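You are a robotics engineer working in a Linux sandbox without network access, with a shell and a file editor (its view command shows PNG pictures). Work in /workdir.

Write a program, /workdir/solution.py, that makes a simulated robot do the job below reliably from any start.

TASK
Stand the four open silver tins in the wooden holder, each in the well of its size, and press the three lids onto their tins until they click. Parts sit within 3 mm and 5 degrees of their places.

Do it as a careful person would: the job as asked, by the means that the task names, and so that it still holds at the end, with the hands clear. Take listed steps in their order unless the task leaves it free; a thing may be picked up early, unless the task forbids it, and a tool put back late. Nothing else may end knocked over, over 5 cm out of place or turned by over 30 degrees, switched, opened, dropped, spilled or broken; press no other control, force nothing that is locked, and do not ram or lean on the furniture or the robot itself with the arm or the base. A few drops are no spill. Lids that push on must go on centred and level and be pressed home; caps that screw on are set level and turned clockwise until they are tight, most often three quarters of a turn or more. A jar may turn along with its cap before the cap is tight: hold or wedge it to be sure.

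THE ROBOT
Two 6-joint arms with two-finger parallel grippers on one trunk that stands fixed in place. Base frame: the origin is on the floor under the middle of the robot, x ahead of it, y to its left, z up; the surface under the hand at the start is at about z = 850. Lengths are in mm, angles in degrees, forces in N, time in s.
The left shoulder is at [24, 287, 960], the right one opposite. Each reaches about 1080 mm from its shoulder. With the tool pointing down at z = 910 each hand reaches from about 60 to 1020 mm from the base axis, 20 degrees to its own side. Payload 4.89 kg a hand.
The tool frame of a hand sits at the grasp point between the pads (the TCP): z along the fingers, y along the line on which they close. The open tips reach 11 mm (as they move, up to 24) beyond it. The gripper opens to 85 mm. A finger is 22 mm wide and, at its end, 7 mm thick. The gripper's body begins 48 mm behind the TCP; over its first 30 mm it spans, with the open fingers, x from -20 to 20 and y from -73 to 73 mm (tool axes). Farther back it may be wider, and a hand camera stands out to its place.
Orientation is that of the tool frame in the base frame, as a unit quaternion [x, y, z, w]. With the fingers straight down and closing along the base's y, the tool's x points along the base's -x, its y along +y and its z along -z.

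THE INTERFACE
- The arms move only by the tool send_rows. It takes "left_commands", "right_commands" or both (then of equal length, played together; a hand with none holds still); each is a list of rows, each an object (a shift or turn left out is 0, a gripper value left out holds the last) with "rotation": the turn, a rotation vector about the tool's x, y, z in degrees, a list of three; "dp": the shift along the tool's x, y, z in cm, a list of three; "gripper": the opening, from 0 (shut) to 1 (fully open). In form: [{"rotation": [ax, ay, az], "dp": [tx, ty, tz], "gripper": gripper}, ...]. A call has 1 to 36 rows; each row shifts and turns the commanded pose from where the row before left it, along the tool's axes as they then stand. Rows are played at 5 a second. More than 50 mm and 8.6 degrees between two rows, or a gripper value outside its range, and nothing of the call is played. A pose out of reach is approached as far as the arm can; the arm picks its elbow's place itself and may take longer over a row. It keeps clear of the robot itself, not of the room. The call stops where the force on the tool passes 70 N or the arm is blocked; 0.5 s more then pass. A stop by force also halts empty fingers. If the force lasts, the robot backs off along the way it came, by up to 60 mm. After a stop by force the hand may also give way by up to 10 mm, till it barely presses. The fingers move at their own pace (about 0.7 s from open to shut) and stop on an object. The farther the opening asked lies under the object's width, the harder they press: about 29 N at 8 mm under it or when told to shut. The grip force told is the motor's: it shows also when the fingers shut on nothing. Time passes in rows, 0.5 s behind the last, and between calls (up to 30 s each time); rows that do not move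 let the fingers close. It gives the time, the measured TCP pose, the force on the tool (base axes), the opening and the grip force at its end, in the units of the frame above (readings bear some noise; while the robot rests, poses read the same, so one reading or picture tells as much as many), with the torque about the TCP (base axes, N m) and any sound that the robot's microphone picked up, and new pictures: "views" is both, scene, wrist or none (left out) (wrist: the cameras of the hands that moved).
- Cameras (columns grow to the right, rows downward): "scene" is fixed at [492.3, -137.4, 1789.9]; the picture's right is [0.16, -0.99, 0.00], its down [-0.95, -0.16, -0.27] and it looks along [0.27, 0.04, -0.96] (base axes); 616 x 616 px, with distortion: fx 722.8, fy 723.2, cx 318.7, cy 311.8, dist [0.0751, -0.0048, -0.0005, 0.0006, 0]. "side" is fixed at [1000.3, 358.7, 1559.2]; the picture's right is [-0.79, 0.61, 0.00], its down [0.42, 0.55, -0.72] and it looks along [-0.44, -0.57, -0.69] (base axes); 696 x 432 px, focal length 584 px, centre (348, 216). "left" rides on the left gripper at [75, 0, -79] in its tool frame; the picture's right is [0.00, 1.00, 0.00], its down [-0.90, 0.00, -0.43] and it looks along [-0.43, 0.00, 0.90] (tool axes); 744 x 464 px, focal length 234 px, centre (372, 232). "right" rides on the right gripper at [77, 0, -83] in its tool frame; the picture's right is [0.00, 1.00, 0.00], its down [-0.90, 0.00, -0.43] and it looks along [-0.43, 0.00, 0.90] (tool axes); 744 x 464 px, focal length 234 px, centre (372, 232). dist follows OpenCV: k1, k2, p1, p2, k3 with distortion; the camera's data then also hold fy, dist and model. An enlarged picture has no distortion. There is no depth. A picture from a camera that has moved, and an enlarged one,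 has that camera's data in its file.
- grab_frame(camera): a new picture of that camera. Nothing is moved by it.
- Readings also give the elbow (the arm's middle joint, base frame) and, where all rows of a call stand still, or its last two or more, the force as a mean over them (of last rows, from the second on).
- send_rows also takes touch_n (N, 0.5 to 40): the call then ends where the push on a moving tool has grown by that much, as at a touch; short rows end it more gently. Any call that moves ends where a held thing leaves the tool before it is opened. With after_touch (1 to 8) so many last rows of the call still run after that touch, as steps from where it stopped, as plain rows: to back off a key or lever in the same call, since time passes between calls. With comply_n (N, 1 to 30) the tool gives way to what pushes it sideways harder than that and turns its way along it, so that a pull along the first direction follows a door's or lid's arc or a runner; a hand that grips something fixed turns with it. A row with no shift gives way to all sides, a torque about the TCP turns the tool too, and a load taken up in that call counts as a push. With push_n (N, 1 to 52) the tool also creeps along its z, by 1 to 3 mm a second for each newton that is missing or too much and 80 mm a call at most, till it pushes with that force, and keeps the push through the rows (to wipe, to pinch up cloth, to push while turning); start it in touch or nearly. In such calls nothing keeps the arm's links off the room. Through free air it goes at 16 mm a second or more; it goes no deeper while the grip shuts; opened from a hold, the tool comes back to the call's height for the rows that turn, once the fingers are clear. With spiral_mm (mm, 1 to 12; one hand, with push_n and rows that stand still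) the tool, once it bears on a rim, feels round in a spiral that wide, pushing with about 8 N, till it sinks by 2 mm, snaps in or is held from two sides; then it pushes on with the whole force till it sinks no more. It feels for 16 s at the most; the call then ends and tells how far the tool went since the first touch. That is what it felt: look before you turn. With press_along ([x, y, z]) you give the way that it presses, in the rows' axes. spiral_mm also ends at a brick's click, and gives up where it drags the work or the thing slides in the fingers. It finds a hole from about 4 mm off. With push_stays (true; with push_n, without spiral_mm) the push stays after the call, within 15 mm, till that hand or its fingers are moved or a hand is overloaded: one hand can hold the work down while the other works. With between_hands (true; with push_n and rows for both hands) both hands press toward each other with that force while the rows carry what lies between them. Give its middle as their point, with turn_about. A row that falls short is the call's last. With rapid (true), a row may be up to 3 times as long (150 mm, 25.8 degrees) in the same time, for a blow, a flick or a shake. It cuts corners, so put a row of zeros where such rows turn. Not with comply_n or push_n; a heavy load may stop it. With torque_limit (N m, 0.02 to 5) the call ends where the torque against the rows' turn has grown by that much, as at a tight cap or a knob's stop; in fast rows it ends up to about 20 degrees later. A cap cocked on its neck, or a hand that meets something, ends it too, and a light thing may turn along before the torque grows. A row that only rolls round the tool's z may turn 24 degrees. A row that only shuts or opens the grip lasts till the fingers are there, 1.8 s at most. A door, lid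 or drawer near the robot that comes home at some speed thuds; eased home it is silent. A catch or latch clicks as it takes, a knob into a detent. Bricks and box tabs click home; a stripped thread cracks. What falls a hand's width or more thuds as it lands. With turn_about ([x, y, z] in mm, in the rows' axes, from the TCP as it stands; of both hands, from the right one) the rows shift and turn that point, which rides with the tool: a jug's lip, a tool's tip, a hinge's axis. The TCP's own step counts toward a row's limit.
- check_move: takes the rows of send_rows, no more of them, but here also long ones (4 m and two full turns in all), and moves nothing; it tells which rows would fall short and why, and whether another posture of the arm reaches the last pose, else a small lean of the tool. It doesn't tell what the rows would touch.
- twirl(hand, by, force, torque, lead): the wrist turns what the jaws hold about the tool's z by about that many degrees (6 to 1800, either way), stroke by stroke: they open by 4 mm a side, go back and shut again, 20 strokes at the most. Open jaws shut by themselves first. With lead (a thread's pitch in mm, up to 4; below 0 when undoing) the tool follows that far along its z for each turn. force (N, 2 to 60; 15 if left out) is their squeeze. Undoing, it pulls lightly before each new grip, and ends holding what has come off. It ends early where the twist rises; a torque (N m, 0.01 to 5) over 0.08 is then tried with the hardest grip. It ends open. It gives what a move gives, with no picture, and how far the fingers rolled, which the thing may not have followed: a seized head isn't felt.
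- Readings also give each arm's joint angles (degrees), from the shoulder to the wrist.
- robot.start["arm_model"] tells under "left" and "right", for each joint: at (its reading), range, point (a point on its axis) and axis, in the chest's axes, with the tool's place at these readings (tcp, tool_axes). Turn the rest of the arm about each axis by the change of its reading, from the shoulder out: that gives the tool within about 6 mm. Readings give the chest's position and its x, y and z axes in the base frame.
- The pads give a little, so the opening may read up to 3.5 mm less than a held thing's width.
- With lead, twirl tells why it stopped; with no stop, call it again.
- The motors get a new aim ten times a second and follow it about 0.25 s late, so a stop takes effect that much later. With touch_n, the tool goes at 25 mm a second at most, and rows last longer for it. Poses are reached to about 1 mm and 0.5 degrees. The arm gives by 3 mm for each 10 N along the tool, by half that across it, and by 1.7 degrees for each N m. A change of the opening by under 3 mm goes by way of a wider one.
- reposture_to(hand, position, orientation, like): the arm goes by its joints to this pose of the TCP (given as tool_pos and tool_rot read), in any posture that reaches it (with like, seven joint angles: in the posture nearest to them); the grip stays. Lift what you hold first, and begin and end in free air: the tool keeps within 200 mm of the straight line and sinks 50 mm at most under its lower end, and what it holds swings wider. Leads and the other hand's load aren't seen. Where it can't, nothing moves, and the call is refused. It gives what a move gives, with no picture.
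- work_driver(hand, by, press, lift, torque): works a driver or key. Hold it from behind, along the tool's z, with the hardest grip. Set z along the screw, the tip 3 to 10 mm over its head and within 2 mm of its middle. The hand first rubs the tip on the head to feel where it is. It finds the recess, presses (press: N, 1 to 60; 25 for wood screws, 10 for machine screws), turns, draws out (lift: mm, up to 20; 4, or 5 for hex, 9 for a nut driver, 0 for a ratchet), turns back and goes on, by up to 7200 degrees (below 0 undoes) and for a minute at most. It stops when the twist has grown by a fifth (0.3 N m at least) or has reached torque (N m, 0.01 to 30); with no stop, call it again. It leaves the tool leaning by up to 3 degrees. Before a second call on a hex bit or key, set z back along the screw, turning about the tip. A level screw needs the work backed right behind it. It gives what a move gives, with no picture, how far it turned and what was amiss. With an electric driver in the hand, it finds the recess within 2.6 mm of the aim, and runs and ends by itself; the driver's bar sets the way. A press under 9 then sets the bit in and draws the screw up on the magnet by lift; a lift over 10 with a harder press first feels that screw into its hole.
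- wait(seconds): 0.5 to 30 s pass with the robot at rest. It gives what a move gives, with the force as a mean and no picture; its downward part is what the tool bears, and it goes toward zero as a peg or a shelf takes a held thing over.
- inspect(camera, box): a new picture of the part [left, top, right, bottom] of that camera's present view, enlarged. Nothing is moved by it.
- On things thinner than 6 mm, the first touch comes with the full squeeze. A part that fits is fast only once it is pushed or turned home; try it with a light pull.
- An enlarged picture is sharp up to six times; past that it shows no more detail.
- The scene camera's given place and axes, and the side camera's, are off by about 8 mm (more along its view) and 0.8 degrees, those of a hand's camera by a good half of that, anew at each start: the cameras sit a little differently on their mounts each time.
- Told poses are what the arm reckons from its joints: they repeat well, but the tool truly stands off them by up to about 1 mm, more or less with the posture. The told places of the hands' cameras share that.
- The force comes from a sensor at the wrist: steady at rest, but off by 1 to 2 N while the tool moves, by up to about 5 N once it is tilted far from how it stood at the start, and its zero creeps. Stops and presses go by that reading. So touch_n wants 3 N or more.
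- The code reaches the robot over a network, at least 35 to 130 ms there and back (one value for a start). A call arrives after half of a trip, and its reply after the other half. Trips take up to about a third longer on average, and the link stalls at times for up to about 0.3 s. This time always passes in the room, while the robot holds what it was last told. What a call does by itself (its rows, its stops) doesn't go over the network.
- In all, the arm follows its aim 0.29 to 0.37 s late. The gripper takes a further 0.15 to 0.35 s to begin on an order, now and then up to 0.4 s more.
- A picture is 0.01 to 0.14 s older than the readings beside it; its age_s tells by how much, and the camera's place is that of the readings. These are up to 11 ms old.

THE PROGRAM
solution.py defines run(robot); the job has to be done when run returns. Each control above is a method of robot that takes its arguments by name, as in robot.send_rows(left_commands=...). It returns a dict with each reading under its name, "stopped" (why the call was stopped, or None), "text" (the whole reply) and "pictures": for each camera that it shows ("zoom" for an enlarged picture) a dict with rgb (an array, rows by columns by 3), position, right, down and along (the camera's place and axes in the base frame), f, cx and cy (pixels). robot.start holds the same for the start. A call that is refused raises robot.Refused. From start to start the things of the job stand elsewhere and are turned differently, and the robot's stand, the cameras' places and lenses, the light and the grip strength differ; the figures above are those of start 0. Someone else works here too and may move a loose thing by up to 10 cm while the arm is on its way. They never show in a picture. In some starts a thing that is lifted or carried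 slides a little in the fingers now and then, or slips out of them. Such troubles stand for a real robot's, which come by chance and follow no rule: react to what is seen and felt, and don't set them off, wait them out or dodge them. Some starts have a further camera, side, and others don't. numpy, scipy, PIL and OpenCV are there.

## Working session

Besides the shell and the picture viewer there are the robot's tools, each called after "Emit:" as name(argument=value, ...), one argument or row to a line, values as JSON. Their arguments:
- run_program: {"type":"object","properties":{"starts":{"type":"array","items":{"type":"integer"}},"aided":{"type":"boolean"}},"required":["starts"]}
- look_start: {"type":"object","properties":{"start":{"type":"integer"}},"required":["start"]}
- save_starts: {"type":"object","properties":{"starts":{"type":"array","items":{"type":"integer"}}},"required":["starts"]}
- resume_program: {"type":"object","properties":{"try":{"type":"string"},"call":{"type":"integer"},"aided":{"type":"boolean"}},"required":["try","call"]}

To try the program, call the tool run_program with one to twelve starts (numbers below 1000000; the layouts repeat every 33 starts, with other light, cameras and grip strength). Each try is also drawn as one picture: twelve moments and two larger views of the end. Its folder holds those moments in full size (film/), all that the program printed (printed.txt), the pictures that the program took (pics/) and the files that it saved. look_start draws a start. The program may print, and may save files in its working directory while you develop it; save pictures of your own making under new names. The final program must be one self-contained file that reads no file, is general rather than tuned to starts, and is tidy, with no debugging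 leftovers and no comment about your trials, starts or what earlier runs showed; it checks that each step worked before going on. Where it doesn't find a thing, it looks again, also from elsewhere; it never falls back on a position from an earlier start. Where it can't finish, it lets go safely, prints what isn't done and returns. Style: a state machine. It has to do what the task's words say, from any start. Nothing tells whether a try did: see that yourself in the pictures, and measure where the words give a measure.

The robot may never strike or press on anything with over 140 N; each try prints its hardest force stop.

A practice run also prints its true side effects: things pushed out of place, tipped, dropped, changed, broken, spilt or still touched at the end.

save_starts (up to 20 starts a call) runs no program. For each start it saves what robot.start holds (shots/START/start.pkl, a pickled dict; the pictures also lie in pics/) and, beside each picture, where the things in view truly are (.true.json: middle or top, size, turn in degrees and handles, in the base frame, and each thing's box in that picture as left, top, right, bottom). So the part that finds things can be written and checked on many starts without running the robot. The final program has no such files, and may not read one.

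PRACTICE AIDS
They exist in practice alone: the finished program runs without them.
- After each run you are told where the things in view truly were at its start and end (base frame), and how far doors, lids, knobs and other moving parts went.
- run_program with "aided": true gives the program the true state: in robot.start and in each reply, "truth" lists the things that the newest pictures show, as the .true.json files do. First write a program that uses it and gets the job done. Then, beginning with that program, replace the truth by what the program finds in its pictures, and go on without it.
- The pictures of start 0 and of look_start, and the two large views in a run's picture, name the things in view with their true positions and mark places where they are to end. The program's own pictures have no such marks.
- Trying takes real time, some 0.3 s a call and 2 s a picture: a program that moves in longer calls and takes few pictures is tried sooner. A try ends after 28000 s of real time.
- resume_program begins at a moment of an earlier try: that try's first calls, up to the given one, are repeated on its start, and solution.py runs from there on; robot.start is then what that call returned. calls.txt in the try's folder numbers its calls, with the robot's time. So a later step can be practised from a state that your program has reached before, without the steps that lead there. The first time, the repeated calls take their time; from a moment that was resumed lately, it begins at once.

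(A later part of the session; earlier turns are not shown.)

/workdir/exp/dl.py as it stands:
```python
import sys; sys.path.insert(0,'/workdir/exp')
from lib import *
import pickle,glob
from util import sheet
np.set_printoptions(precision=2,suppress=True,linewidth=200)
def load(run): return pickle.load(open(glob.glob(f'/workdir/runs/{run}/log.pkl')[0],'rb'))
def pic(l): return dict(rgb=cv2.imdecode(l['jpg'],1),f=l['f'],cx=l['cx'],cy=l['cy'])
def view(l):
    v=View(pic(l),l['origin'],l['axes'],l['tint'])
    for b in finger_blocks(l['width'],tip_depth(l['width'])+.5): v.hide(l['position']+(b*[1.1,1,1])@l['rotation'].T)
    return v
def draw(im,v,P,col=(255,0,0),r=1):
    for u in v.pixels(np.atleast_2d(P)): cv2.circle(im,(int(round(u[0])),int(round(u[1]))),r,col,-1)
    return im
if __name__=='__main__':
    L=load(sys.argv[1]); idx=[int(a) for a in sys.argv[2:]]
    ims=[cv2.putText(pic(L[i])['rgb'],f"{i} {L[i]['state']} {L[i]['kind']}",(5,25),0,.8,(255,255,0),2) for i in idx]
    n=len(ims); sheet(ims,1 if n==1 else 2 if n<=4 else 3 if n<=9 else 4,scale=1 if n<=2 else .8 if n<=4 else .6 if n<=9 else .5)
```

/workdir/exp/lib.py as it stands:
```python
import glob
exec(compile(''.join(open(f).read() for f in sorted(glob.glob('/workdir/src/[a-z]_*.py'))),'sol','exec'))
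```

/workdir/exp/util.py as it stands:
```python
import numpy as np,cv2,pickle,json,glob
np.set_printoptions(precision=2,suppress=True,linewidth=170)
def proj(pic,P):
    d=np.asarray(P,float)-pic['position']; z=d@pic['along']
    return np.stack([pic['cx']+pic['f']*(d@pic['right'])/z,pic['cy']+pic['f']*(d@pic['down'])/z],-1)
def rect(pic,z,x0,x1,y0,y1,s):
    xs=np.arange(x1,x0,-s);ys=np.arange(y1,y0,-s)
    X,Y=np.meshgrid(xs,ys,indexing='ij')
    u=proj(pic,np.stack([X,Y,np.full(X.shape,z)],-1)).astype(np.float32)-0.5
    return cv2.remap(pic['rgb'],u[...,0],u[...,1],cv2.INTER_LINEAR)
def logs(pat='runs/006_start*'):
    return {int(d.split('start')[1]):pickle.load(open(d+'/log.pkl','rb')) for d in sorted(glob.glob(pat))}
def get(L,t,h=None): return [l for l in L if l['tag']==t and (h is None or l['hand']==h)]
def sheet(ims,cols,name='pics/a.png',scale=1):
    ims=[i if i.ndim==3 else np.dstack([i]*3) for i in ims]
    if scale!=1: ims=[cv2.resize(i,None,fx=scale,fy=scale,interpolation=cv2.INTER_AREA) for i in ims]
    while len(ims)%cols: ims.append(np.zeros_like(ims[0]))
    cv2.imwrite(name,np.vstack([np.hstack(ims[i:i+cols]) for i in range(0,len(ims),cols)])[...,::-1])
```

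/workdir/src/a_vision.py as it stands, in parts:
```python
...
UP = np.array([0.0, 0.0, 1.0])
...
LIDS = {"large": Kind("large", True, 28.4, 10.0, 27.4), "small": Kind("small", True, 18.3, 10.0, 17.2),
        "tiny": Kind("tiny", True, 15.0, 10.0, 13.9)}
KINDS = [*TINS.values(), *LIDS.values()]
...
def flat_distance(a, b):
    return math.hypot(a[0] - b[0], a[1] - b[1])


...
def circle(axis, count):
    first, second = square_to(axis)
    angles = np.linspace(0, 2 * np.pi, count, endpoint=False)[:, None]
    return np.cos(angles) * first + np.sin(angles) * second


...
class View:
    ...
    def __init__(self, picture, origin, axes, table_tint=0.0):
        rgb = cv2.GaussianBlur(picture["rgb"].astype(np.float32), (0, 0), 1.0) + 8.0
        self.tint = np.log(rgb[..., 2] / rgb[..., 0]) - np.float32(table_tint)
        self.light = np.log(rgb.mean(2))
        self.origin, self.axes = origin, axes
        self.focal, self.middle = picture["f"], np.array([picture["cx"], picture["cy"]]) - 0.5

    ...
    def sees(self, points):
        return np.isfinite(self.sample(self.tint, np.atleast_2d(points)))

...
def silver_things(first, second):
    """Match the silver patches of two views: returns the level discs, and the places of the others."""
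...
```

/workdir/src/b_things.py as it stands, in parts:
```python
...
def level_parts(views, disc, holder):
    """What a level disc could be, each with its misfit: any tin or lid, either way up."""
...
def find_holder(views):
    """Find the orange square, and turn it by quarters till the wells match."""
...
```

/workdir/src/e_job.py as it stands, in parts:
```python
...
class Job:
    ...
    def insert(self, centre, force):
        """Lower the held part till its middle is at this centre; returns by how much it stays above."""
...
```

View /workdir/pics/a.png

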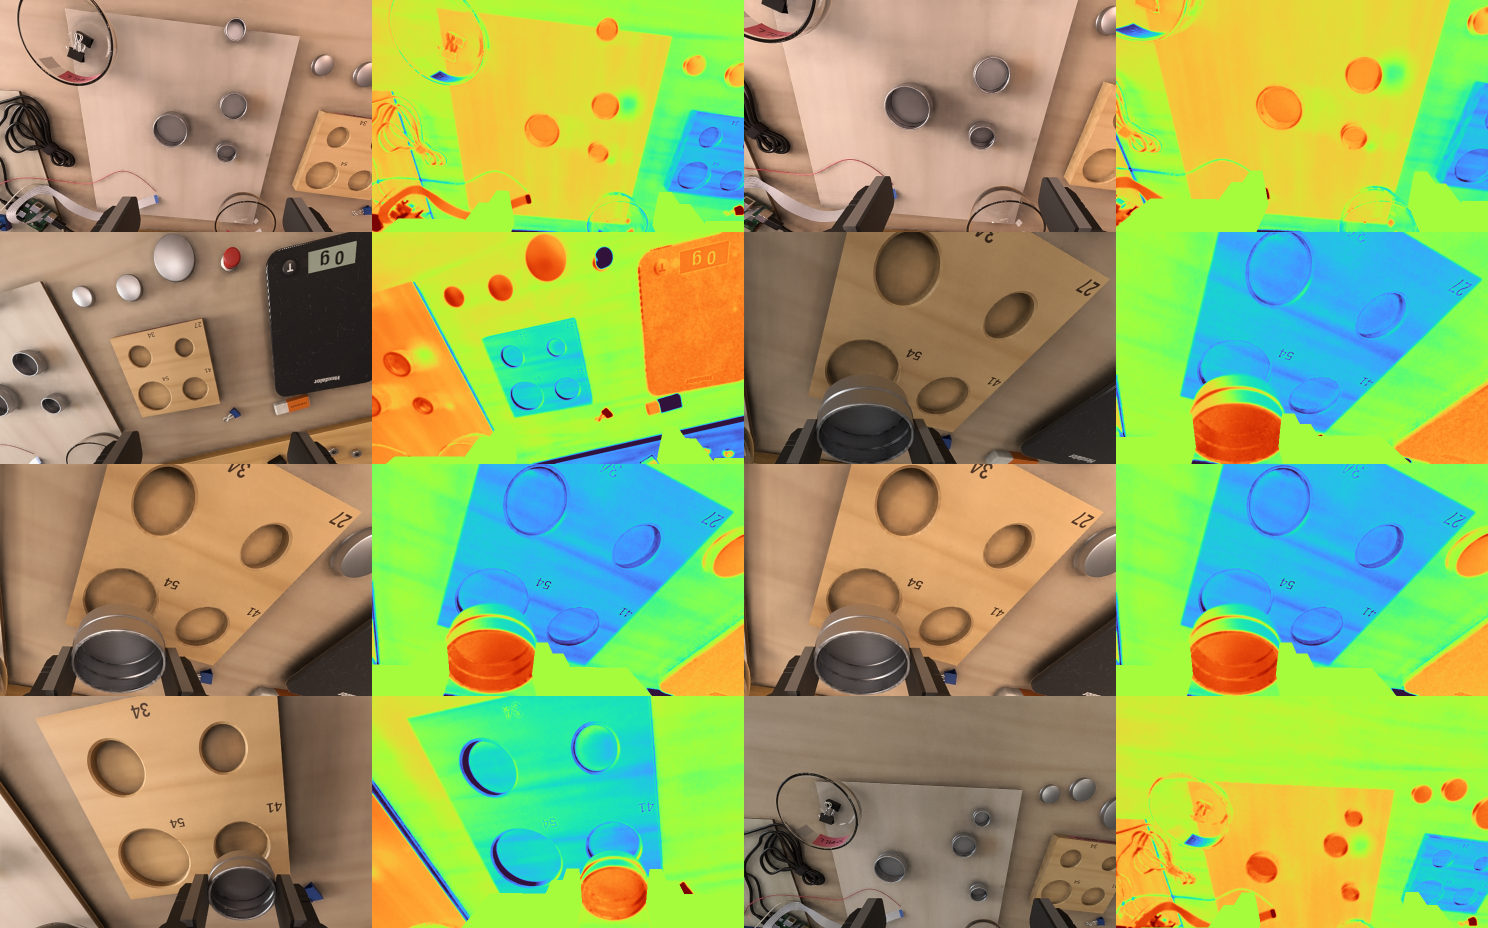

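```bash
cd /workdir && nproc && cat > exp/bench.py <<'E'
import sys; sys.path.insert(0,'exp')
import warnings; warnings.filterwarnings('ignore')
from dl import *
from multiprocessing import Pool
cv2.setNumThreads(1)
N={'large tin':'large silver tin','medium tin':'silver disc tin','small tin':'small silver tin','tiny tin':'tiny silver tin','large lid':'large silver lid','small lid':'small silver lid','tiny lid':'tiny silver lid'}
K={str(k):k for k in KINDS}
def scans(L):
    i=0
    while i<len(L)-1:
        if L[i]['state'] in('survey','locate','search','recover','inspect') and L[i+1]['state']==L[i]['state']:
            yield i; i+=2
        else: i+=1
def truths(L,i):
    T=L[i+1]['truth']; P={}
    for k,n in N.items():
        if n in T and T[n]['tilt']<4:
            t=T[n]; P[k]=np.array([*t['centre'][:2],t['centre'][2]+K[k].height/2])
    for s in LIDS:
        if s+' lid' in P and s+' tin' in P and flat_distance(P[s+' lid'],P[s+' tin'])<5: del P[s+' tin']
    return P
def one(r):
    L=load(r); out=[]; H=None
    for i in list(scans(L))[:16]:
        V=[view(L[i]),view(L[i+1])]; H=find_holder(V) or H
        D,O=silver_things(*V); P=truths(L,i)
        for k,p in P.items():
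            if not all(v.sees(p+circle(UP,8)*(K[k].radius+6)).all() for v in V): continue
            d=min(D,key=lambda d:flat_distance(d.centre,p),default=None); dist=np.linalg.norm(V[0].origin-p); near=flat_distance(p,L[i]['target'])<20 and L[i]['state']=='locate'
            if d and flat_distance(d.centre,p)<8:
                b=min(level_parts(V,d,H),key=lambda q:q.misfit)
                res='ok' if str(b.kind)==k and b.tilt==0 and b.misfit<12 else 'wrong'
                out.append((r,i,k,res,near,dist,d.radius-K[k].face_radius,d.centre[2]-p[2],d.share,b.misfit,str(b.kind),b.tilt))
            else: out.append((r,i,k,'odd' if any(flat_distance(o,p)<15 for o in O) else 'none',near,dist,0,0,0,0,'',0))
        for d in D:
            if all(flat_distance(d.centre,t['centre'])>10 for n,t in L[i+1]['truth'].items() if 'silver' in n):
                b=min(level_parts(V,d,H),key=lambda q:q.misfit)
                if b.misfit<12: out.append((r,i,str(d.centre.round()),'false',False,0,0,0,d.share,b.misfit,str(b.kind),b.tilt))
        out.append((r,i,'','others',False,len(O)))
    return out
if __name__=='__main__':
    import os
    runs=[os.path.basename(p) for a in (sys.argv[1:] or ['009_*','010_*','007_*']) for p in sorted(glob.glob('runs/'+a))]
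    R=sum(Pool().map(one,runs,1),[]); pickle.dump(R,open('/tmp/bench.pkl','wb'))
    print('others/scan',np.mean([x[5] for x in R if x[3]=='others'])); R=[x for x in R if x[3]!='others']
    print('all',Counter(x[3] for x in R),'near',Counter(x[3] for x in R if x[4]))
    for r in runs:
        c=Counter(x[3] for x in R if x[0]==r); c.pop('ok',0)
        if sum(c.values())>3: print(r,dict(c),'of',sum(x[0]==r for x in R),[(x[1],x[2],x[3]) for x in R if x[0]==r and x[4] and x[3]!='ok'])
    for k in N:
        a=np.array([x[6:10] for x in R if x[2]==k and x[3] in('ok','wrong')],float); print(k,'dr,dz,share,misfit',a.mean(0),a.std(0))
    for x in [x for x in R if x[3] in('wrong','false')][:14]: print(x[:4],np.array(x[5:10],float),x[10:])
E
time python3 exp/bench.py
```

```text
2
others/scan 3.5348837209302326
all Counter({'ok': 547, 'none': 18, 'odd': 6, 'wrong': 2, 'false': 1}) near Counter({'ok': 118, 'none': 1})
010_start8 {'none': 18, 'odd': 3} of 42 [(16, 'large tin', 'none')]
large tin dr,dz,share,misfit [-0.06 -0.53  0.94  0.24] [0.13 1.11 0.06 0.31]
medium tin dr,dz,share,misfit [-0.05 -0.45  0.94  0.54] [0.18 1.4  0.06 0.9 ]
small tin dr,dz,share,misfit [-0.12 -0.94  0.9   0.33] [0.17 1.21 0.08 0.35]
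tiny tin dr,dz,share,misfit [-0.06 -0.82  0.97  0.36] [0.15 1.06 0.04 1.19]
large lid dr,dz,share,misfit [ 0.07 -1.38  0.97  0.55] [0.2  1.38 0.04 0.73]
small lid dr,dz,share,misfit [ 0.02 -1.1   0.97  0.45] [0.2  1.35 0.04 0.62]
tiny lid dr,dz,share,misfit [ 0.05 -1.06  0.98  0.46] [0.21 1.33 0.04 0.62]
('009_start17', 2, '[1056. -470.  863.]', 'false') [0.   0.   0.   0.8  3.12] ('tiny lid', 0.0)
('010_start10', 2, 'medium tin', 'wrong') [328.69  -0.03   0.37   1.     4.66] ('medium tin', 180.0)
('007_start29', 3, 'medium tin', 'wrong') [305.15  -0.03   1.89   0.92   4.86] ('medium tin', 180.0)
real	0m48.215s
user	1m28.230s
sys	0m4.147s
```

```bash
cd /workdir && ls shots/8 shots/8/pics; cat > exp/contrast.py <<'E'
import json,glob,sys,numpy as np,cv2
from PIL import Image
rows=[]
for d in sorted(glob.glob('shots/*'),key=lambda p:int(p.split('/')[1])):
    c={'tin':[],'lid':[],'hold':[]}
    for cam in('right','left'):
        f=glob.glob(f'{d}/pics/*_{cam}.png')[0]; rgb=np.array(Image.open(f).convert('RGB')).astype(np.float32)+8; t=np.log(rgb[...,2]/rgb[...,0])
        T=json.load(open(f.replace('.png','.true.json'))); T=T if isinstance(T,list) else T.get('things') or list(T.values())[0]
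        for o in T:
            if 'silver' in o['name'] and o.get('tilt',0)<5:
                l,u,r,b=o['box']; cx,cy=(l+r)/2,(u+b)/2; R=min(r-l,b-u)/2; Rm=max(r-l,b-u)/2
                if R<4 or Rm>1.5*R: continue
                yy,xx=np.mgrid[:t.shape[0],:t.shape[1]]; dd=np.hypot(xx-cx,yy-cy)
                if np.median(rgb[dd<Rm*1.6].mean(-1))<50: continue
                c['lid' if 'lid' in o['name'] else 'tin'].append(np.percentile(t[dd<R*.8],70)-np.median(t[(dd>Rm*1.15)&(dd<Rm*1.6)]))
    rows.append((int(d.split('/')[1]),*[np.median(c[k]) if c[k] else np.nan for k in('tin','lid')]))
a=np.array(rows); np.set_printoptions(precision=3,suppress=True,linewidth=200)
print('tin',[(int(r[0]),round(r[1],3)) for r in sorted(rows,key=lambda r:np.nan_to_num(r[1],nan=9))[:10]],np.nanpercentile(a[:,1],[10,50,90]))
print('lid',[(int(r[0]),round(r[2],3)) for r in sorted(rows,key=lambda r:np.nan_to_num(r[2],nan=9))[:10]],np.nanpercentile(a[:,2],[10,50,90]))
E
python3 exp/contrast.py | sed 's/np.float32//g'
```

```text
shots/8:
pics
start.pkl

shots/8/pics:
000_left.json
000_left.png
000_left.true.json
000_right.json
000_right.png
000_right.true.json
000_scene.json
000_scene.png
000_scene.true.json
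000_side.json
000_side.png
000_side.true.jsonTraceback (most recent call last):
  File "/workdir/exp/contrast.py", line 11, in <module>
    l,u,r,b=o['box']; cx,cy=(l+r)/2,(u+b)/2; R=min(r-l,b-u)/2; Rm=max(r-l,b-u)/2
            ~^^^^^^^
KeyError: 'box'
```

Emit:
save_starts(
  starts=[40,41,42,43,44,45,46,47,48,49,50,51,52,53,54,55,56,57,58,59],
)

```text
shots/40: start.pkl, pics/000_scene.true.json, pics/000_right.true.json, pics/000_left.true.json, pics/000_side.true.json
shots/41: start.pkl, pics/000_scene.true.json, pics/000_right.true.json, pics/000_left.true.json, pics/000_side.true.json
shots/42: start.pkl, pics/000_scene.true.json, pics/000_right.true.json, pics/000_left.true.json, pics/000_side.true.json
shots/43: start.pkl, pics/000_scene.true.json, pics/000_right.true.json, pics/000_left.true.json, pics/000_side.true.json
shots/44: start.pkl, pics/000_scene.true.json, pics/000_right.true.json, pics/000_left.true.json, pics/000_side.true.json
shots/45: start.pkl, pics/000_scene.true.json, pics/000_right.true.json, pics/000_left.true.json, pics/000_side.true.json
shots/46: start.pkl, pics/000_scene.true.json, pics/000_right.true.json, pics/000_left.true.json, pics/000_side.true.json
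shots/47: start.pkl, pics/000_scene.true.json, pics/000_right.true.json, pics/000_left.true.json, pics/000_side.true.json
shots/48: start.pkl, pics/000_scene.true.json, pics/000_right.true.json, pics/000_left.true.json, pics/000_side.true.json
shots/49: start.pkl, pics/000_scene.true.json, pics/000_right.true.json, pics/000_left.true.json, pics/000_side.true.json
shots/50: start.pkl, pics/000_scene.true.json, pics/000_right.true.json, pics/000_left.true.json, pics/000_side.true.json
shots/51: start.pkl, pics/000_scene.true.json, pics/000_right.true.json, pics/000_left.true.json, pics/000_side.true.json
shots/52: start.pkl, pics/000_scene.true.json, pics/000_right.true.json, pics/000_left.true.json, pics/000_side.true.json
shots/53: start.pkl, pics/000_scene.true.json, pics/000_right.true.json, pics/000_left.true.json, pics/000_side.true.json
shots/54: start.pkl, pics/000_scene.true.json, pics/000_right.true.json, pics/000_left.true.json, pics/000_side.true.json
shots/55: start.pkl, pics/000_scene.true.json, pics/000_right.true.json, pics/000_left.true.json, pics/000_side.true.json
shots/56: start.pkl, pics/000_scene.true.json, pics/000_right.true.json, pics/000_left.true.json, pics/000_side.true.json
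shots/57: start.pkl, pics/000_scene.true.json, pics/000_right.true.json, pics/000_left.true.json, pics/000_side.true.json
shots/58: start.pkl, pics/000_scene.true.json, pics/000_right.true.json, pics/000_left.true.json, pics/000_side.true.json
shots/59: start.pkl, pics/000_scene.true.json, pics/000_right.true.json, pics/000_left.true.json, pics/000_side.true.json
```

Emit:
save_starts(
  starts=[60,61,62,63,64,65,66,67,68,69,70,71,72,73,74,75,76,77,78,79],
)

```text
shots/60: start.pkl, pics/000_scene.true.json, pics/000_right.true.json, pics/000_left.true.json, pics/000_side.true.json
shots/61: start.pkl, pics/000_scene.true.json, pics/000_right.true.json, pics/000_left.true.json, pics/000_side.true.json
shots/62: start.pkl, pics/000_scene.true.json, pics/000_right.true.json, pics/000_left.true.json, pics/000_side.true.json
shots/63: start.pkl, pics/000_scene.true.json, pics/000_right.true.json, pics/000_left.true.json, pics/000_side.true.json
shots/64: start.pkl, pics/000_scene.true.json, pics/000_right.true.json, pics/000_left.true.json, pics/000_side.true.json
shots/65: start.pkl, pics/000_scene.true.json, pics/000_right.true.json, pics/000_left.true.json, pics/000_side.true.json
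shots/66: start.pkl, pics/000_scene.true.json, pics/000_right.true.json, pics/000_left.true.json, pics/000_side.true.json
shots/67: start.pkl, pics/000_scene.true.json, pics/000_right.true.json, pics/000_left.true.json, pics/000_side.true.json
shots/68: start.pkl, pics/000_scene.true.json, pics/000_right.true.json, pics/000_left.true.json, pics/000_side.true.json
shots/69: start.pkl, pics/000_scene.true.json, pics/000_right.true.json, pics/000_left.true.json, pics/000_side.true.json
shots/70: start.pkl, pics/000_scene.true.json, pics/000_right.true.json, pics/000_left.true.json, pics/000_side.true.json
shots/71: start.pkl, pics/000_scene.true.json, pics/000_right.true.json, pics/000_left.true.json, pics/000_side.true.json
shots/72: start.pkl, pics/000_scene.true.json, pics/000_right.true.json, pics/000_left.true.json, pics/000_side.true.json
shots/73: start.pkl, pics/000_scene.true.json, pics/000_right.true.json, pics/000_left.true.json, pics/000_side.true.json
shots/74: start.pkl, pics/000_scene.true.json, pics/000_right.true.json, pics/000_left.true.json, pics/000_side.true.json
shots/75: start.pkl, pics/000_scene.true.json, pics/000_right.true.json, pics/000_left.true.json, pics/000_side.true.json
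shots/76: start.pkl, pics/000_scene.true.json, pics/000_right.true.json, pics/000_left.true.json, pics/000_side.true.json
shots/77: start.pkl, pics/000_scene.true.json, pics/000_right.true.json, pics/000_left.true.json, pics/000_side.true.json
shots/78: start.pkl, pics/000_scene.true.json, pics/000_right.true.json, pics/000_left.true.json, pics/000_side.true.json
shots/79: start.pkl, pics/000_scene.true.json, pics/000_right.true.json, pics/000_left.true.json, pics/000_side.true.json
```

```bash
cd /workdir && ls && wc -l src/*.py && cat src/a_vision.py
```

```text
build.sh
exp
mont.py
pics
runs
shots
solution.py
src
start0
  336 src/a_vision.py
  191 src/b_things.py
  244 src/c_arm.py
  205 src/d_plan.py
   81 src/dev.py
  354 src/e_job.py
 1411 total
"""Stand four open tins in their wells in the wooden holder and press the three lids on.

Everything is found with the hand cameras, which are first calibrated on the robot's own fingers.
Lengths are in mm, angles in degrees and forces in N; poses are in the base frame.
"""
import math
from collections import Counter
from contextlib import suppress
from copy import deepcopy
from dataclasses import dataclass, field, replace
from enum import Enum, auto
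from functools import cached_property
from itertools import product

import cv2
import numpy as np
from scipy.ndimage import distance_transform_edt, gaussian_filter1d, map_coordinates
from scipy.optimize import least_squares, linear_sum_assignment
from scipy.spatial.transform import Rotation

# ---------------------------------------------------------------------------------------------
# The things of the job
# ---------------------------------------------------------------------------------------------

TABLE_Z = 850.0
BOARD_Z = TABLE_Z + 12.0
HOLDER_Z = TABLE_Z + 22.0
WELL_FLOOR_Z = HOLDER_Z - 8.5
HOLDER_HALF = 72.0
WELL_PLAY = 0.9             # a well's radius less its tin's
LID_RISE = 1.0              # a lid that is home stands this far above its tin's rim
BOWL_RADIUS, BOWL_Z = 52.0, BOARD_Z + 56.0
MAGNET_Z = TABLE_Z + 46.0
UP = np.array([0.0, 0.0, 1.0])


@dataclass(frozen=True)
class Kind:
    size: str
    is_lid: bool
    radius: float           # where the fingers hold it
    height: float
    face_radius: float      # of the silver disc that it shows from above

    def __str__(self):
        return f"{self.size} {'lid' if self.is_lid else 'tin'}"


TINS = {"large": Kind("large", False, 26.7, 24.0, 26.6), "medium": Kind("medium", False, 20.2, 19.0, 20.0),
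        "small": Kind("small", False, 16.7, 21.0, 16.4), "tiny": Kind("tiny", False, 13.4, 21.0, 13.1)}
LIDS = {"large": Kind("large", True, 28.4, 10.0, 27.4), "small": Kind("small", True, 18.3, 10.0, 17.2),
        "tiny": Kind("tiny", True, 15.0, 10.0, 13.9)}
KINDS = [*TINS.values(), *LIDS.values()]
WELLS = {"large": (36.0, -36.0), "medium": (36.0, 36.0), "small": (-36.0, -36.0), "tiny": (-36.0, 36.0)}


@dataclass
class Part:
    """A tin or lid: its middle, and the axis that points up when it stands the right way."""
    kind: Kind
    centre: np.ndarray
    axis: np.ndarray = field(default_factory=UP.copy)
    misfit: float = 0.0

    @property
    def tilt(self):
        return angle_between(self.axis, UP)

    @property
    def top(self):
        return self.centre + self.axis * self.kind.height / 2

    @property
    def foot(self):
        return self.centre - self.axis * self.kind.height / 2

    @property
    def half_height(self):
        """How far it extends above and below its middle."""
        cos = abs(self.axis[2])
        return self.kind.height / 2 * cos + self.kind.radius * math.sqrt(max(0.0, 1 - cos * cos))

    def outline(self, margin=0.0):
        ring = circle(self.axis, 24) * (self.kind.radius + margin)
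        return np.vstack([self.top + self.axis * margin + ring, self.foot - self.axis * margin + ring])

    def moved(self, rotation, shift):
        return replace(self, centre=rotation @ self.centre + shift, axis=rotation @ self.axis)


@dataclass
class Holder:
    centre: np.ndarray      # of its top face
    yaw: float

    def place(self, xy):
        xy = np.asarray(xy, float)
        return self.centre + np.concatenate([xy, np.zeros(xy.shape[:-1] + (1,))], -1) @ turn(UP, self.yaw).T

    def well(self, size):
        return self.place(WELLS[size])

    def corners(self):
        return self.place(HOLDER_HALF * np.array([[1, 1], [-1, 1], [-1, -1], [1, -1]]))


# ---------------------------------------------------------------------------------------------
# Geometry
# ---------------------------------------------------------------------------------------------

def unit(v):
    return v / np.linalg.norm(v, axis=-1, keepdims=True)


def angle_between(a, b):
    return math.degrees(math.acos(np.clip(unit(a) @ unit(b), -1, 1)))


def turn(axis, degrees):
    return Rotation.from_rotvec(np.asarray(axis, float) * math.radians(degrees)).as_matrix()


def heading(degrees):
    return np.array([math.cos(math.radians(degrees)), math.sin(math.radians(degrees)), 0.0])


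def bearing(v):
    return math.degrees(math.atan2(v[1], v[0]))


def wrap(degrees):
    return (degrees + 180.0) % 360.0 - 180.0


def flat_distance(a, b):
    return math.hypot(a[0] - b[0], a[1] - b[1])


def square_to(axis):
    """Two unit vectors square to an axis (or to each of several axes)."""
    helper = np.where(np.abs(axis[..., 2:]) > 0.9, [0.0, 1.0, 0.0], UP)
    first = unit(np.cross(helper, axis))
    return first, np.cross(axis, first)


def circle(axis, count):
    first, second = square_to(axis)
    angles = np.linspace(0, 2 * np.pi, count, endpoint=False)[:, None]
    return np.cos(angles) * first + np.sin(angles) * second


def lattice(xs, ys, zs):
    return np.stack(np.meshgrid(xs, ys, zs, indexing="ij"), -1).reshape(-1, 3).astype(float)


def disc_kernel(diameter):
    return cv2.getStructuringElement(cv2.MORPH_ELLIPSE, (diameter, diameter))


# ---------------------------------------------------------------------------------------------
# Seeing
# ---------------------------------------------------------------------------------------------

SILVER = 0.33               # the tint of the tins; the table's is 0, the board's about 0.16, the holder's -0.27
TIPPED_MISFIT = 0.35        # a patch that a tipped part explains worse than this is something else
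OPENING_SHADE = 0.72        # seen from the side, a tin's inside is darker than the table by more than this


class View:
    """A picture with its camera's pose. Its layers are tint (blue over red, against the table's)
    and light (brightness); both are logarithms, and NaN where the picture is hidden."""

    def __init__(self, picture, origin, axes, table_tint=0.0):
        rgb = cv2.GaussianBlur(picture["rgb"].astype(np.float32), (0, 0), 1.0) + 8.0
        self.tint = np.log(rgb[..., 2] / rgb[..., 0]) - np.float32(table_tint)
        self.light = np.log(rgb.mean(2))
        self.origin, self.axes = origin, axes
        self.focal, self.middle = picture["f"], np.array([picture["cx"], picture["cy"]]) - 0.5

    def pixels(self, points):
        local = (points - self.origin) @ self.axes
        return self.middle + self.focal * local[..., :2] / np.maximum(local[..., 2:], 1.0)

    def sample(self, layer, points):
        px = self.pixels(points)
        return map_coordinates(layer, [px[..., 1], px[..., 0]], order=1, cval=np.nan)

    def sees(self, points):
        return np.isfinite(self.sample(self.tint, np.atleast_2d(points)))

    def hide(self, points):
        """Blank what lies behind the convex body that these points span."""
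        mask = np.zeros(self.tint.shape, np.uint8)
        px = np.clip(self.pixels(points), -5000, 5000).round().astype(np.int32)
        cv2.fillConvexPoly(mask, cv2.convexHull(px), 1)
        self.tint[mask > 0] = self.light[mask > 0] = np.nan

    def onto(self, points, z):
        """Slide points along their lines of sight to a height."""
        rays = points - self.origin
        return self.origin + rays * (z - self.origin[2]) / rays[..., 2:]

    def edges(self, layer, points, outward, span, least):
        """Near each point, where the layer falls most steeply going outward; and whether that place
        could be seen and whether it has an edge of at least that slope per mm."""
        offsets = np.linspace(-span - 0.5, span + 0.5, 61)
        step = offsets[1] - offsets[0]
        profiles = self.sample(layer, points[:, None] + offsets[None, :, None] * outward[:, None])
        seen = np.isfinite(profiles).all(1)
        slopes = -gaussian_filter1d(np.nan_to_num(profiles), max(1.0, 0.25 / step), axis=1, order=1, mode="nearest")
        rows, best = np.arange(len(points)), slopes[:, 2:-2].argmax(1) + 2
        before, peak, after = slopes[rows, best - 1], slopes[rows, best], slopes[rows, best + 1]
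        fine = np.clip(0.5 * (before - after) / np.minimum(before - 2 * peak + after, -1e-9), -1, 1)
        found = points + outward * (offsets[best] + step * fine)[:, None]
        return found, seen, seen & (peak / step > least)


class Grid:
    """A rectangle of the table, seen from above."""

    def __init__(self, low, high, step):
        self.low, self.step = np.array(low, float), step
        self.xs, self.ys = (np.arange(a, b, step) for a, b in zip(low, high))
        self.shape = len(self.xs), len(self.ys)

    def points(self, z):
        return lattice(self.xs, self.ys, [z]).reshape(*self.shape, 3)

    def cells(self, points):
        index = np.round((points[..., :2] - self.low) / self.step).astype(int)
        return tuple(np.clip(index[..., k], 0, self.shape[k] - 1) for k in (0, 1))

    def mask(self, points):
        """The cells under the convex body that these points span."""
        mask = np.zeros(self.shape, np.uint8)
        corners = np.round((points[:, :2] - self.low) / self.step).astype(np.int32)[:, ::-1]
        cv2.fillConvexPoly(mask, cv2.convexHull(np.ascontiguousarray(corners)), 1)
        return mask > 0


WORK_AREA = Grid((380, -620), (1080, 560), 2.0)


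def silver_share(view, grid, z):
    """From above: 0 on the ground around, 1 on bright metal, NaN where hidden."""
    tint = view.sample(view.tint, grid.points(z))
    hidden = ~np.isfinite(tint)
    filled = cv2.GaussianBlur(np.where(hidden, 0.0, tint).astype(np.float32), (0, 0), 0.6)
    kernel = disc_kernel(int(72 / grid.step) | 1)
    lowest = cv2.erode(np.where(hidden, 1.0, cv2.medianBlur(filled, 5)).astype(np.float32), kernel)
    ground = np.clip(cv2.dilate(np.where(hidden, -1.0, lowest).astype(np.float32), kernel), 0.0, SILVER - 0.13)
    return np.where(hidden, np.nan, (filled - ground) / (SILVER - ground))


def silver_spots(view):
    """The middles (at a tin's height) and radii of the silver patches that could be a tin or lid."""
    z = BOARD_Z + 8
    mask = (np.nan_to_num(silver_share(view, WORK_AREA, z)) > 0.55).astype(np.uint8)
    mask = cv2.morphologyEx(cv2.morphologyEx(mask, cv2.MORPH_CLOSE, disc_kernel(3)), cv2.MORPH_OPEN, disc_kernel(3))
    depth = cv2.distanceTransform(mask, cv2.DIST_L2, 5) * WORK_AREA.step
    points, spots = WORK_AREA.points(z), []
    while depth.max() > 5.0:
        cell = np.unravel_index(depth.argmax(), depth.shape)
        radius = float(depth[cell])
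        near = np.linalg.norm(points - points[cell], axis=-1) < 1.3 * radius + 5
        if radius < 35:
            spots.append((points[near & (mask > 0)].mean(0), radius))
        depth[near] = 0
    return spots


@dataclass
class Disc:
    centre: np.ndarray
    radius: float
    share: float            # how much of the outline that is in sight lies on the circle


def fit_disc(views, centre, radius, spans):
    """Fit a level circle to the outline of a silver face. A single view leaves its height as given."""
    state, outward = np.array([*centre, radius]), circle(UP, 72)
    free = np.array([1.0, 1.0, len(views) > 1, 1.0])

    def misses(change, traces):
        middle, size = (state + change * free)[:3], state[3] + change[3]
        return np.concatenate([np.linalg.norm(view.onto(points, middle[2]) - middle, axis=1) - size
                               for view, points in traces])

    for span in spans:
        traces, in_sight = [], 0
        for view in views:
            found, seen, good = view.edges(view.tint, state[:3] + state[3] * outward, outward, span, 0.02)
            if good.sum() < 24:
                return None
            traces.append((view, found[good]))
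            in_sight += seen.sum()
        fit = least_squares(misses, np.zeros(4), args=(traces,), loss="cauchy", f_scale=0.15 + 0.08 * span)
        state = state + fit.x * free
        if not 8 < state[3] < 34 or np.linalg.norm(state[:3] - centre) > 30:
            return None
    tolerance = 0.25 + 0.0015 * np.linalg.norm(views[0].origin - state[:3])
    return Disc(state[:3], state[3], float((np.abs(fit.fun) < tolerance).sum() / in_sight))


def roughness(views, disc):
    """How much the brightness varies along the radius near the edge: large for an open mouth."""
    points = disc.centre + circle(UP, 48)[:, None] * (disc.radius - np.linspace(1.0, 5.0, 9))[None, :, None]
    spread = np.concatenate([np.ptp(view.sample(view.light, points), axis=1) for view in views])
    return float(np.nanmedian(spread))


def meeting_point(first, a, second, b):
    """Where the lines of sight through a and b come closest, and the gap between them there."""
    u, v = unit(a - first.origin), unit(b - second.origin)
    s, t = np.linalg.lstsq(np.stack([u, -v], 1), second.origin - first.origin, rcond=None)[0]
    p, q = first.origin + s * u, second.origin + t * v
    return (p + q) / 2, float(np.linalg.norm(p - q))


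def silver_things(first, second):
    """Match the silver patches of two views: returns the level discs, and the places of the others."""
    discs, others, partners = [], [], silver_spots(second)
    for a, radius in silver_spots(first):
        matches = [meeting_point(first, a, second, b) for b, _ in partners]
        matches = [(gap, point) for point, gap in matches if gap < 7 and TABLE_Z - 15 < point[2] < TABLE_Z + 65]
        if not matches:
            continue
        point = min(matches, key=lambda match: match[0])[1]
        fits = [fit_disc([first, second], point, start, (5.0, 2.5, 1.5)) for start in (radius, radius + 4)]
        disc = max(filter(None, fits), key=lambda fit: fit.share, default=None)
        if disc and disc.share > 0.7:
            if all(flat_distance(disc.centre, other.centre) > 5 for other in discs):
                discs.append(disc)
        else:
            others.append(point)
    return discs, others
```

```bash
cd /workdir && cat src/b_things.py
```

```text
def resting_heights(kind, place, holder):
    """The heights at which the underside of a level part can rest at a place."""
    if not holder or np.abs((place - holder.centre) @ turn(UP, holder.yaw))[:2].max() > HOLDER_HALF:
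        return [TABLE_Z, BOARD_Z]
    heights = [HOLDER_Z]
    for size, tin in TINS.items():
        miss = flat_distance(place, holder.well(size))
        if miss < tin.radius - kind.radius + 6:
            heights.append(WELL_FLOOR_Z)
        if miss < tin.radius and kind.is_lid:
            heights.append(WELL_FLOOR_Z + tin.height + (LID_RISE - kind.height if size == kind.size else 0.0))
    return heights


def level_parts(views, disc, holder):
    """What a level disc could be, each with its misfit: any tin or lid, either way up."""
    openness = (roughness(views, disc) - 0.3) / 0.06
    for kind, upright in product(KINDS, (True, False)):
        is_open = upright != kind.is_lid
        radius = kind.face_radius if upright else kind.radius - (0.0 if is_open else 1.0)
        tops = np.add(resting_heights(kind, disc.centre, holder), kind.height)
        top = tops[np.abs(tops - disc.centre[2]).argmin()]
        misfit = (((disc.radius - radius) / 0.6) ** 2 + ((top - disc.centre[2]) / 3.0) ** 2
                  + min(9.0, max(0.0, 1 - openness if is_open else 1 + openness) ** 2) + (0.0 if upright else 3.0))
        face = np.mean([view.onto(disc.centre, top) for view in views], axis=0)
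        yield Part(kind, face - UP * kind.height / 2, UP if upright else -UP, misfit)


def surface(kind, centres, axes):
    """For each pose of a part, points on it with their normals, areas, and whether they lie in its opening."""
    ring = circle(UP, 20)
    points = [ring * kind.radius + UP * kind.height * z for z in (-0.375, -0.125, 0.125, 0.375)]
    normals, areas = [ring] * 4, [np.pi * kind.radius * kind.height / 40] * 4
    for end in (1, -1):
        points += [ring * kind.radius * math.sqrt(share) + UP * end * kind.height / 2 for share in (0.17, 0.5, 0.83)]
        normals += [np.tile(UP * end, (20, 1))] * 3
        areas += [np.pi * kind.radius ** 2 / 60] * 3
    points, normals = np.vstack(points), np.vstack(normals)
    frames = np.stack([*square_to(axes), axes], 1)
    opening = normals[:, 2] == (-1 if kind.is_lid else 1)
    return centres[:, None] + points @ frames, normals @ frames, np.repeat(areas, 20), opening


def opening_shade(views, part):
    """Positive if the end that should be open looks dark, negative if it looks bright, 0 if it is out of sight."""
    outward = -part.axis if part.kind.is_lid else part.axis
    ring = circle(outward, 12) * part.kind.radius
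    points = part.centre + outward * part.kind.height / 2 + np.vstack([0.3 * ring, 0.6 * ring])
    darkness = np.array([np.nanmedian(view.light) - np.median(view.sample(view.light, points)) for view in views])
    facing = np.array([max(0.0, unit(view.origin - part.centre) @ outward - 0.15) for view in views])
    return float(np.nansum(facing * (darkness - OPENING_SHADE + 0.3 * outward[2])))


def fit_tipped(views, kind, place):
    """Find the pose of a part that isn't level. Its walls are mirrors: they look silver where they
    reflect the ceiling and like wood where they reflect the table."""
    grid = Grid(place[:2] - 90, place[:2] + 90, 1.0)
    shares = [silver_share(view, grid, place[2]) for view in views]
    maps = [np.clip(np.minimum(share, (2.6 - share) / 0.6), 0.0, 1.0) for share in shares]

    def likeness(centres, axes):
        points, normals, areas, opening = surface(kind, centres, axes)
        total = -10 * np.maximum(0.0, TABLE_Z - 1 - points[..., 2].min(1)) ** 2
        for view, silver in zip(views, maps):
            sight = unit(points - view.origin)
            facing = np.maximum(0.0, -np.sum(sight * normals, -1))
            skyward = np.clip((sight[..., 2] + 2 * facing * normals[..., 2] + 0.3) / 0.5, 0, 1)
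            expected = np.maximum(0.25 + 0.7 * skyward, 0.7 * opening)
            seen = silver[grid.cells(view.onto(points, place[2]))]
            total += np.nansum(areas * facing * expected * (2 * seen - expected), axis=1)
        return total

    random = np.random.default_rng(1)
    centres, axes = place + random.normal(0, 4, (1500, 3)), unit(random.normal(size=(1500, 3)))
    for spread in (1.0, 0.8, 0.6, 0.45, 0.3, 0.2, 0.15, 0.1):
        best = np.argsort(-likeness(centres, axes))[:50].repeat(10)
        centres = centres[best] + random.normal(0, 2.5 * spread, (500, 3))
        axes = unit(axes[best] + random.normal(0, 0.2 * spread, (500, 3))) * random.choice([1, 1, 1, -1], (500, 1))
    scores = likeness(centres, axes)
    centre, axis, explicable = centres[scores.argmax()], axes[scores.argmax()], 1.0
    for view, silver in zip(views, maps):
        around = np.linalg.norm(grid.points(place[2]) - view.onto(centre, place[2]), axis=-1) < kind.radius + 20
        explicable += np.nansum(silver[around & (silver > 0.3)] ** 2) * unit(view.origin - place)[2]
    ways = [Part(kind, centre, sign * axis, 1 - scores.max() / explicable) for sign in (1, -1)]
    return max(ways, key=lambda part: opening_shade(views, part))


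def holder_outline(view, holder):
    """Points on the holder's silhouette, with their outward directions. A side in sight ends at the table."""
    along = np.linspace(-0.85, 0.85, 18)[:, None] * HOLDER_HALF
    points, outward = [], []
    for side in range(4):
        normal, tangent = heading(holder.yaw + 90 * side), heading(holder.yaw + 90 * side + 90)
        middle = holder.centre + normal * HOLDER_HALF
        if (view.origin - middle) @ normal > 0:
            middle[2] = TABLE_Z
        points.append(middle + along * tangent)
        outward.append(np.tile(normal, (len(along), 1)))
    return np.vstack(points), np.vstack(outward)


def well_contrast(views, holder):
    """How well the wells' rims show where this pose of the holder has them."""
    outward, contrast = circle(UP, 48), []
    for size, tin in TINS.items():
        radii = tin.radius + WELL_PLAY + np.linspace(-2.5, 2.5, 6)
        points = holder.well(size) + outward[:, None] * radii[None, :, None]
        contrast += [np.ptp(view.sample(view.light, points), axis=1) for view in views]
    return float(np.nanmean(contrast))


def find_holder(views):
    """Find the orange square, and turn it by quarters till the wells match."""
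    points = WORK_AREA.points(HOLDER_Z)
    orange = np.all([view.sample(view.tint, points) < -0.13 for view in views], axis=0).astype(np.uint8)
    orange = cv2.morphologyEx(cv2.morphologyEx(orange, cv2.MORPH_CLOSE, disc_kernel(3)), cv2.MORPH_OPEN, disc_kernel(5))
    for contour in cv2.findContours(orange, cv2.RETR_EXTERNAL, cv2.CHAIN_APPROX_NONE)[0]:
        (column, row), sides, angle = cv2.minAreaRect(contour)
        centre = np.array([*(WORK_AREA.low + np.array([row, column]) * WORK_AREA.step), HOLDER_Z])
        is_square = np.abs(np.array(sides) * WORK_AREA.step - 2 * HOLDER_HALF).max() < 14
        holder = is_square and fit_holder(views, Holder(centre, -angle), (8.0, 3.0))
        if holder:
            turns = [replace(holder, yaw=wrap(holder.yaw + 90 * k)) for k in range(4)]
            contrasts = np.array([well_contrast(views, turned) for turned in turns])
            if contrasts.max() > 1.3 * np.sort(contrasts)[-2]:
                return turns[contrasts.argmax()]
    return None


def fit_holder(views, holder, spans):
    """Refine the holder's pose on its silhouette against the table."""
    for span in spans:
        found, outward = [], []
        for view in views:
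            points, normals = holder_outline(view, holder)
            edge, _, good = view.edges(-view.tint, points, normals, span, 0.02)
            found.append(edge[good])
            outward.append(normals[good])
        found, outward = np.vstack(found), np.vstack(outward)
        if len(found) < 16 or np.linalg.eigvalsh(outward[:, :2].T @ outward[:, :2])[0] < 6:
            return None

        def misses(change):
            normals = outward @ turn(UP, change[2]).T
            return np.sum((found - holder.centre - [*change[:2], 0.0]) * normals, axis=1) - HOLDER_HALF

        fit = least_squares(misses, np.zeros(3), loss="cauchy", f_scale=0.2 + 0.1 * span)
        holder = Holder(holder.centre + [*fit.x[:2], 0.0], holder.yaw + fit.x[2])
    return holder if np.median(np.abs(fit.fun)) < 1.5 else None


def find_bowls(views):
    """The middles of the glass bowls, found by the thin dark line of their rims."""
    points = WORK_AREA.points(BOWL_Z)
    size = int(BOWL_RADIUS / WORK_AREA.step) + 2
    offsets = np.hypot(*np.mgrid[-size:size + 1, -size:size + 1]) * WORK_AREA.step
    ring = (np.abs(offsets - BOWL_RADIUS) < WORK_AREA.step / 2).astype(np.float32)
    lines, seen = [], []
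    for view in views:
        light = view.sample(view.light, points)
        dark = cv2.morphologyEx(np.nan_to_num(light).astype(np.float32), cv2.MORPH_BLACKHAT, disc_kernel(5))
        lines.append(cv2.dilate(((dark > 0.25) & np.isfinite(light)).astype(np.float32), disc_kernel(3)))
        seen.append(np.isfinite(light).astype(np.float32))
    hits, in_sight = (cv2.filter2D(np.mean(maps, axis=0), -1, ring / ring.sum()) for maps in (lines, seen))
    share, bowls = hits / np.maximum(in_sight, 0.4), []
    while share.max() > 0.75:
        bowls.append(points[np.unravel_index(share.argmax(), share.shape)])
        share[np.linalg.norm(points - bowls[-1], axis=-1) < 1.5 * BOWL_RADIUS] = 0
    return bowls


def ground_heights(views):
    """A height map of what lies about: bare table, flat things such as the board, and the red magnet."""
    tints = np.array([view.sample(view.tint, WORK_AREA.points(BOARD_Z)) for view in views])
    lights = np.array([view.sample(view.light, WORK_AREA.points(BOARD_Z)) for view in views])
    hidden = np.isnan(tints)
    unlike_table = (np.abs(tints) > 0.1) | (lights < np.nanmedian(lights) - 0.9)
    covered = (unlike_table | hidden).all(0) & ~hidden.all(0)
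    heights = np.where(cv2.medianBlur(covered.astype(np.uint8), 3), BOARD_Z, TABLE_Z)
    red = np.all([view.sample(view.tint, WORK_AREA.points(MAGNET_Z - 8)) < -0.6 for view in views], axis=0)
    red = cv2.dilate(cv2.morphologyEx(red.astype(np.uint8), cv2.MORPH_OPEN, disc_kernel(5)), disc_kernel(7))
    return np.where(hidden.all(0), np.nan, np.where(red, MAGNET_Z, heights))


def study_part(views, wanted, others, place):
    """Which part lies at a place, and how; None if it is none of these. In doubt it is the wanted one."""
    parts = [fit_tipped(views, kind, place) for kind in (wanted, *others)]
    part = min(parts, key=lambda part: part.misfit - 0.06 * (part.kind == wanted))
    return part if part.misfit < TIPPED_MISFIT else None
```

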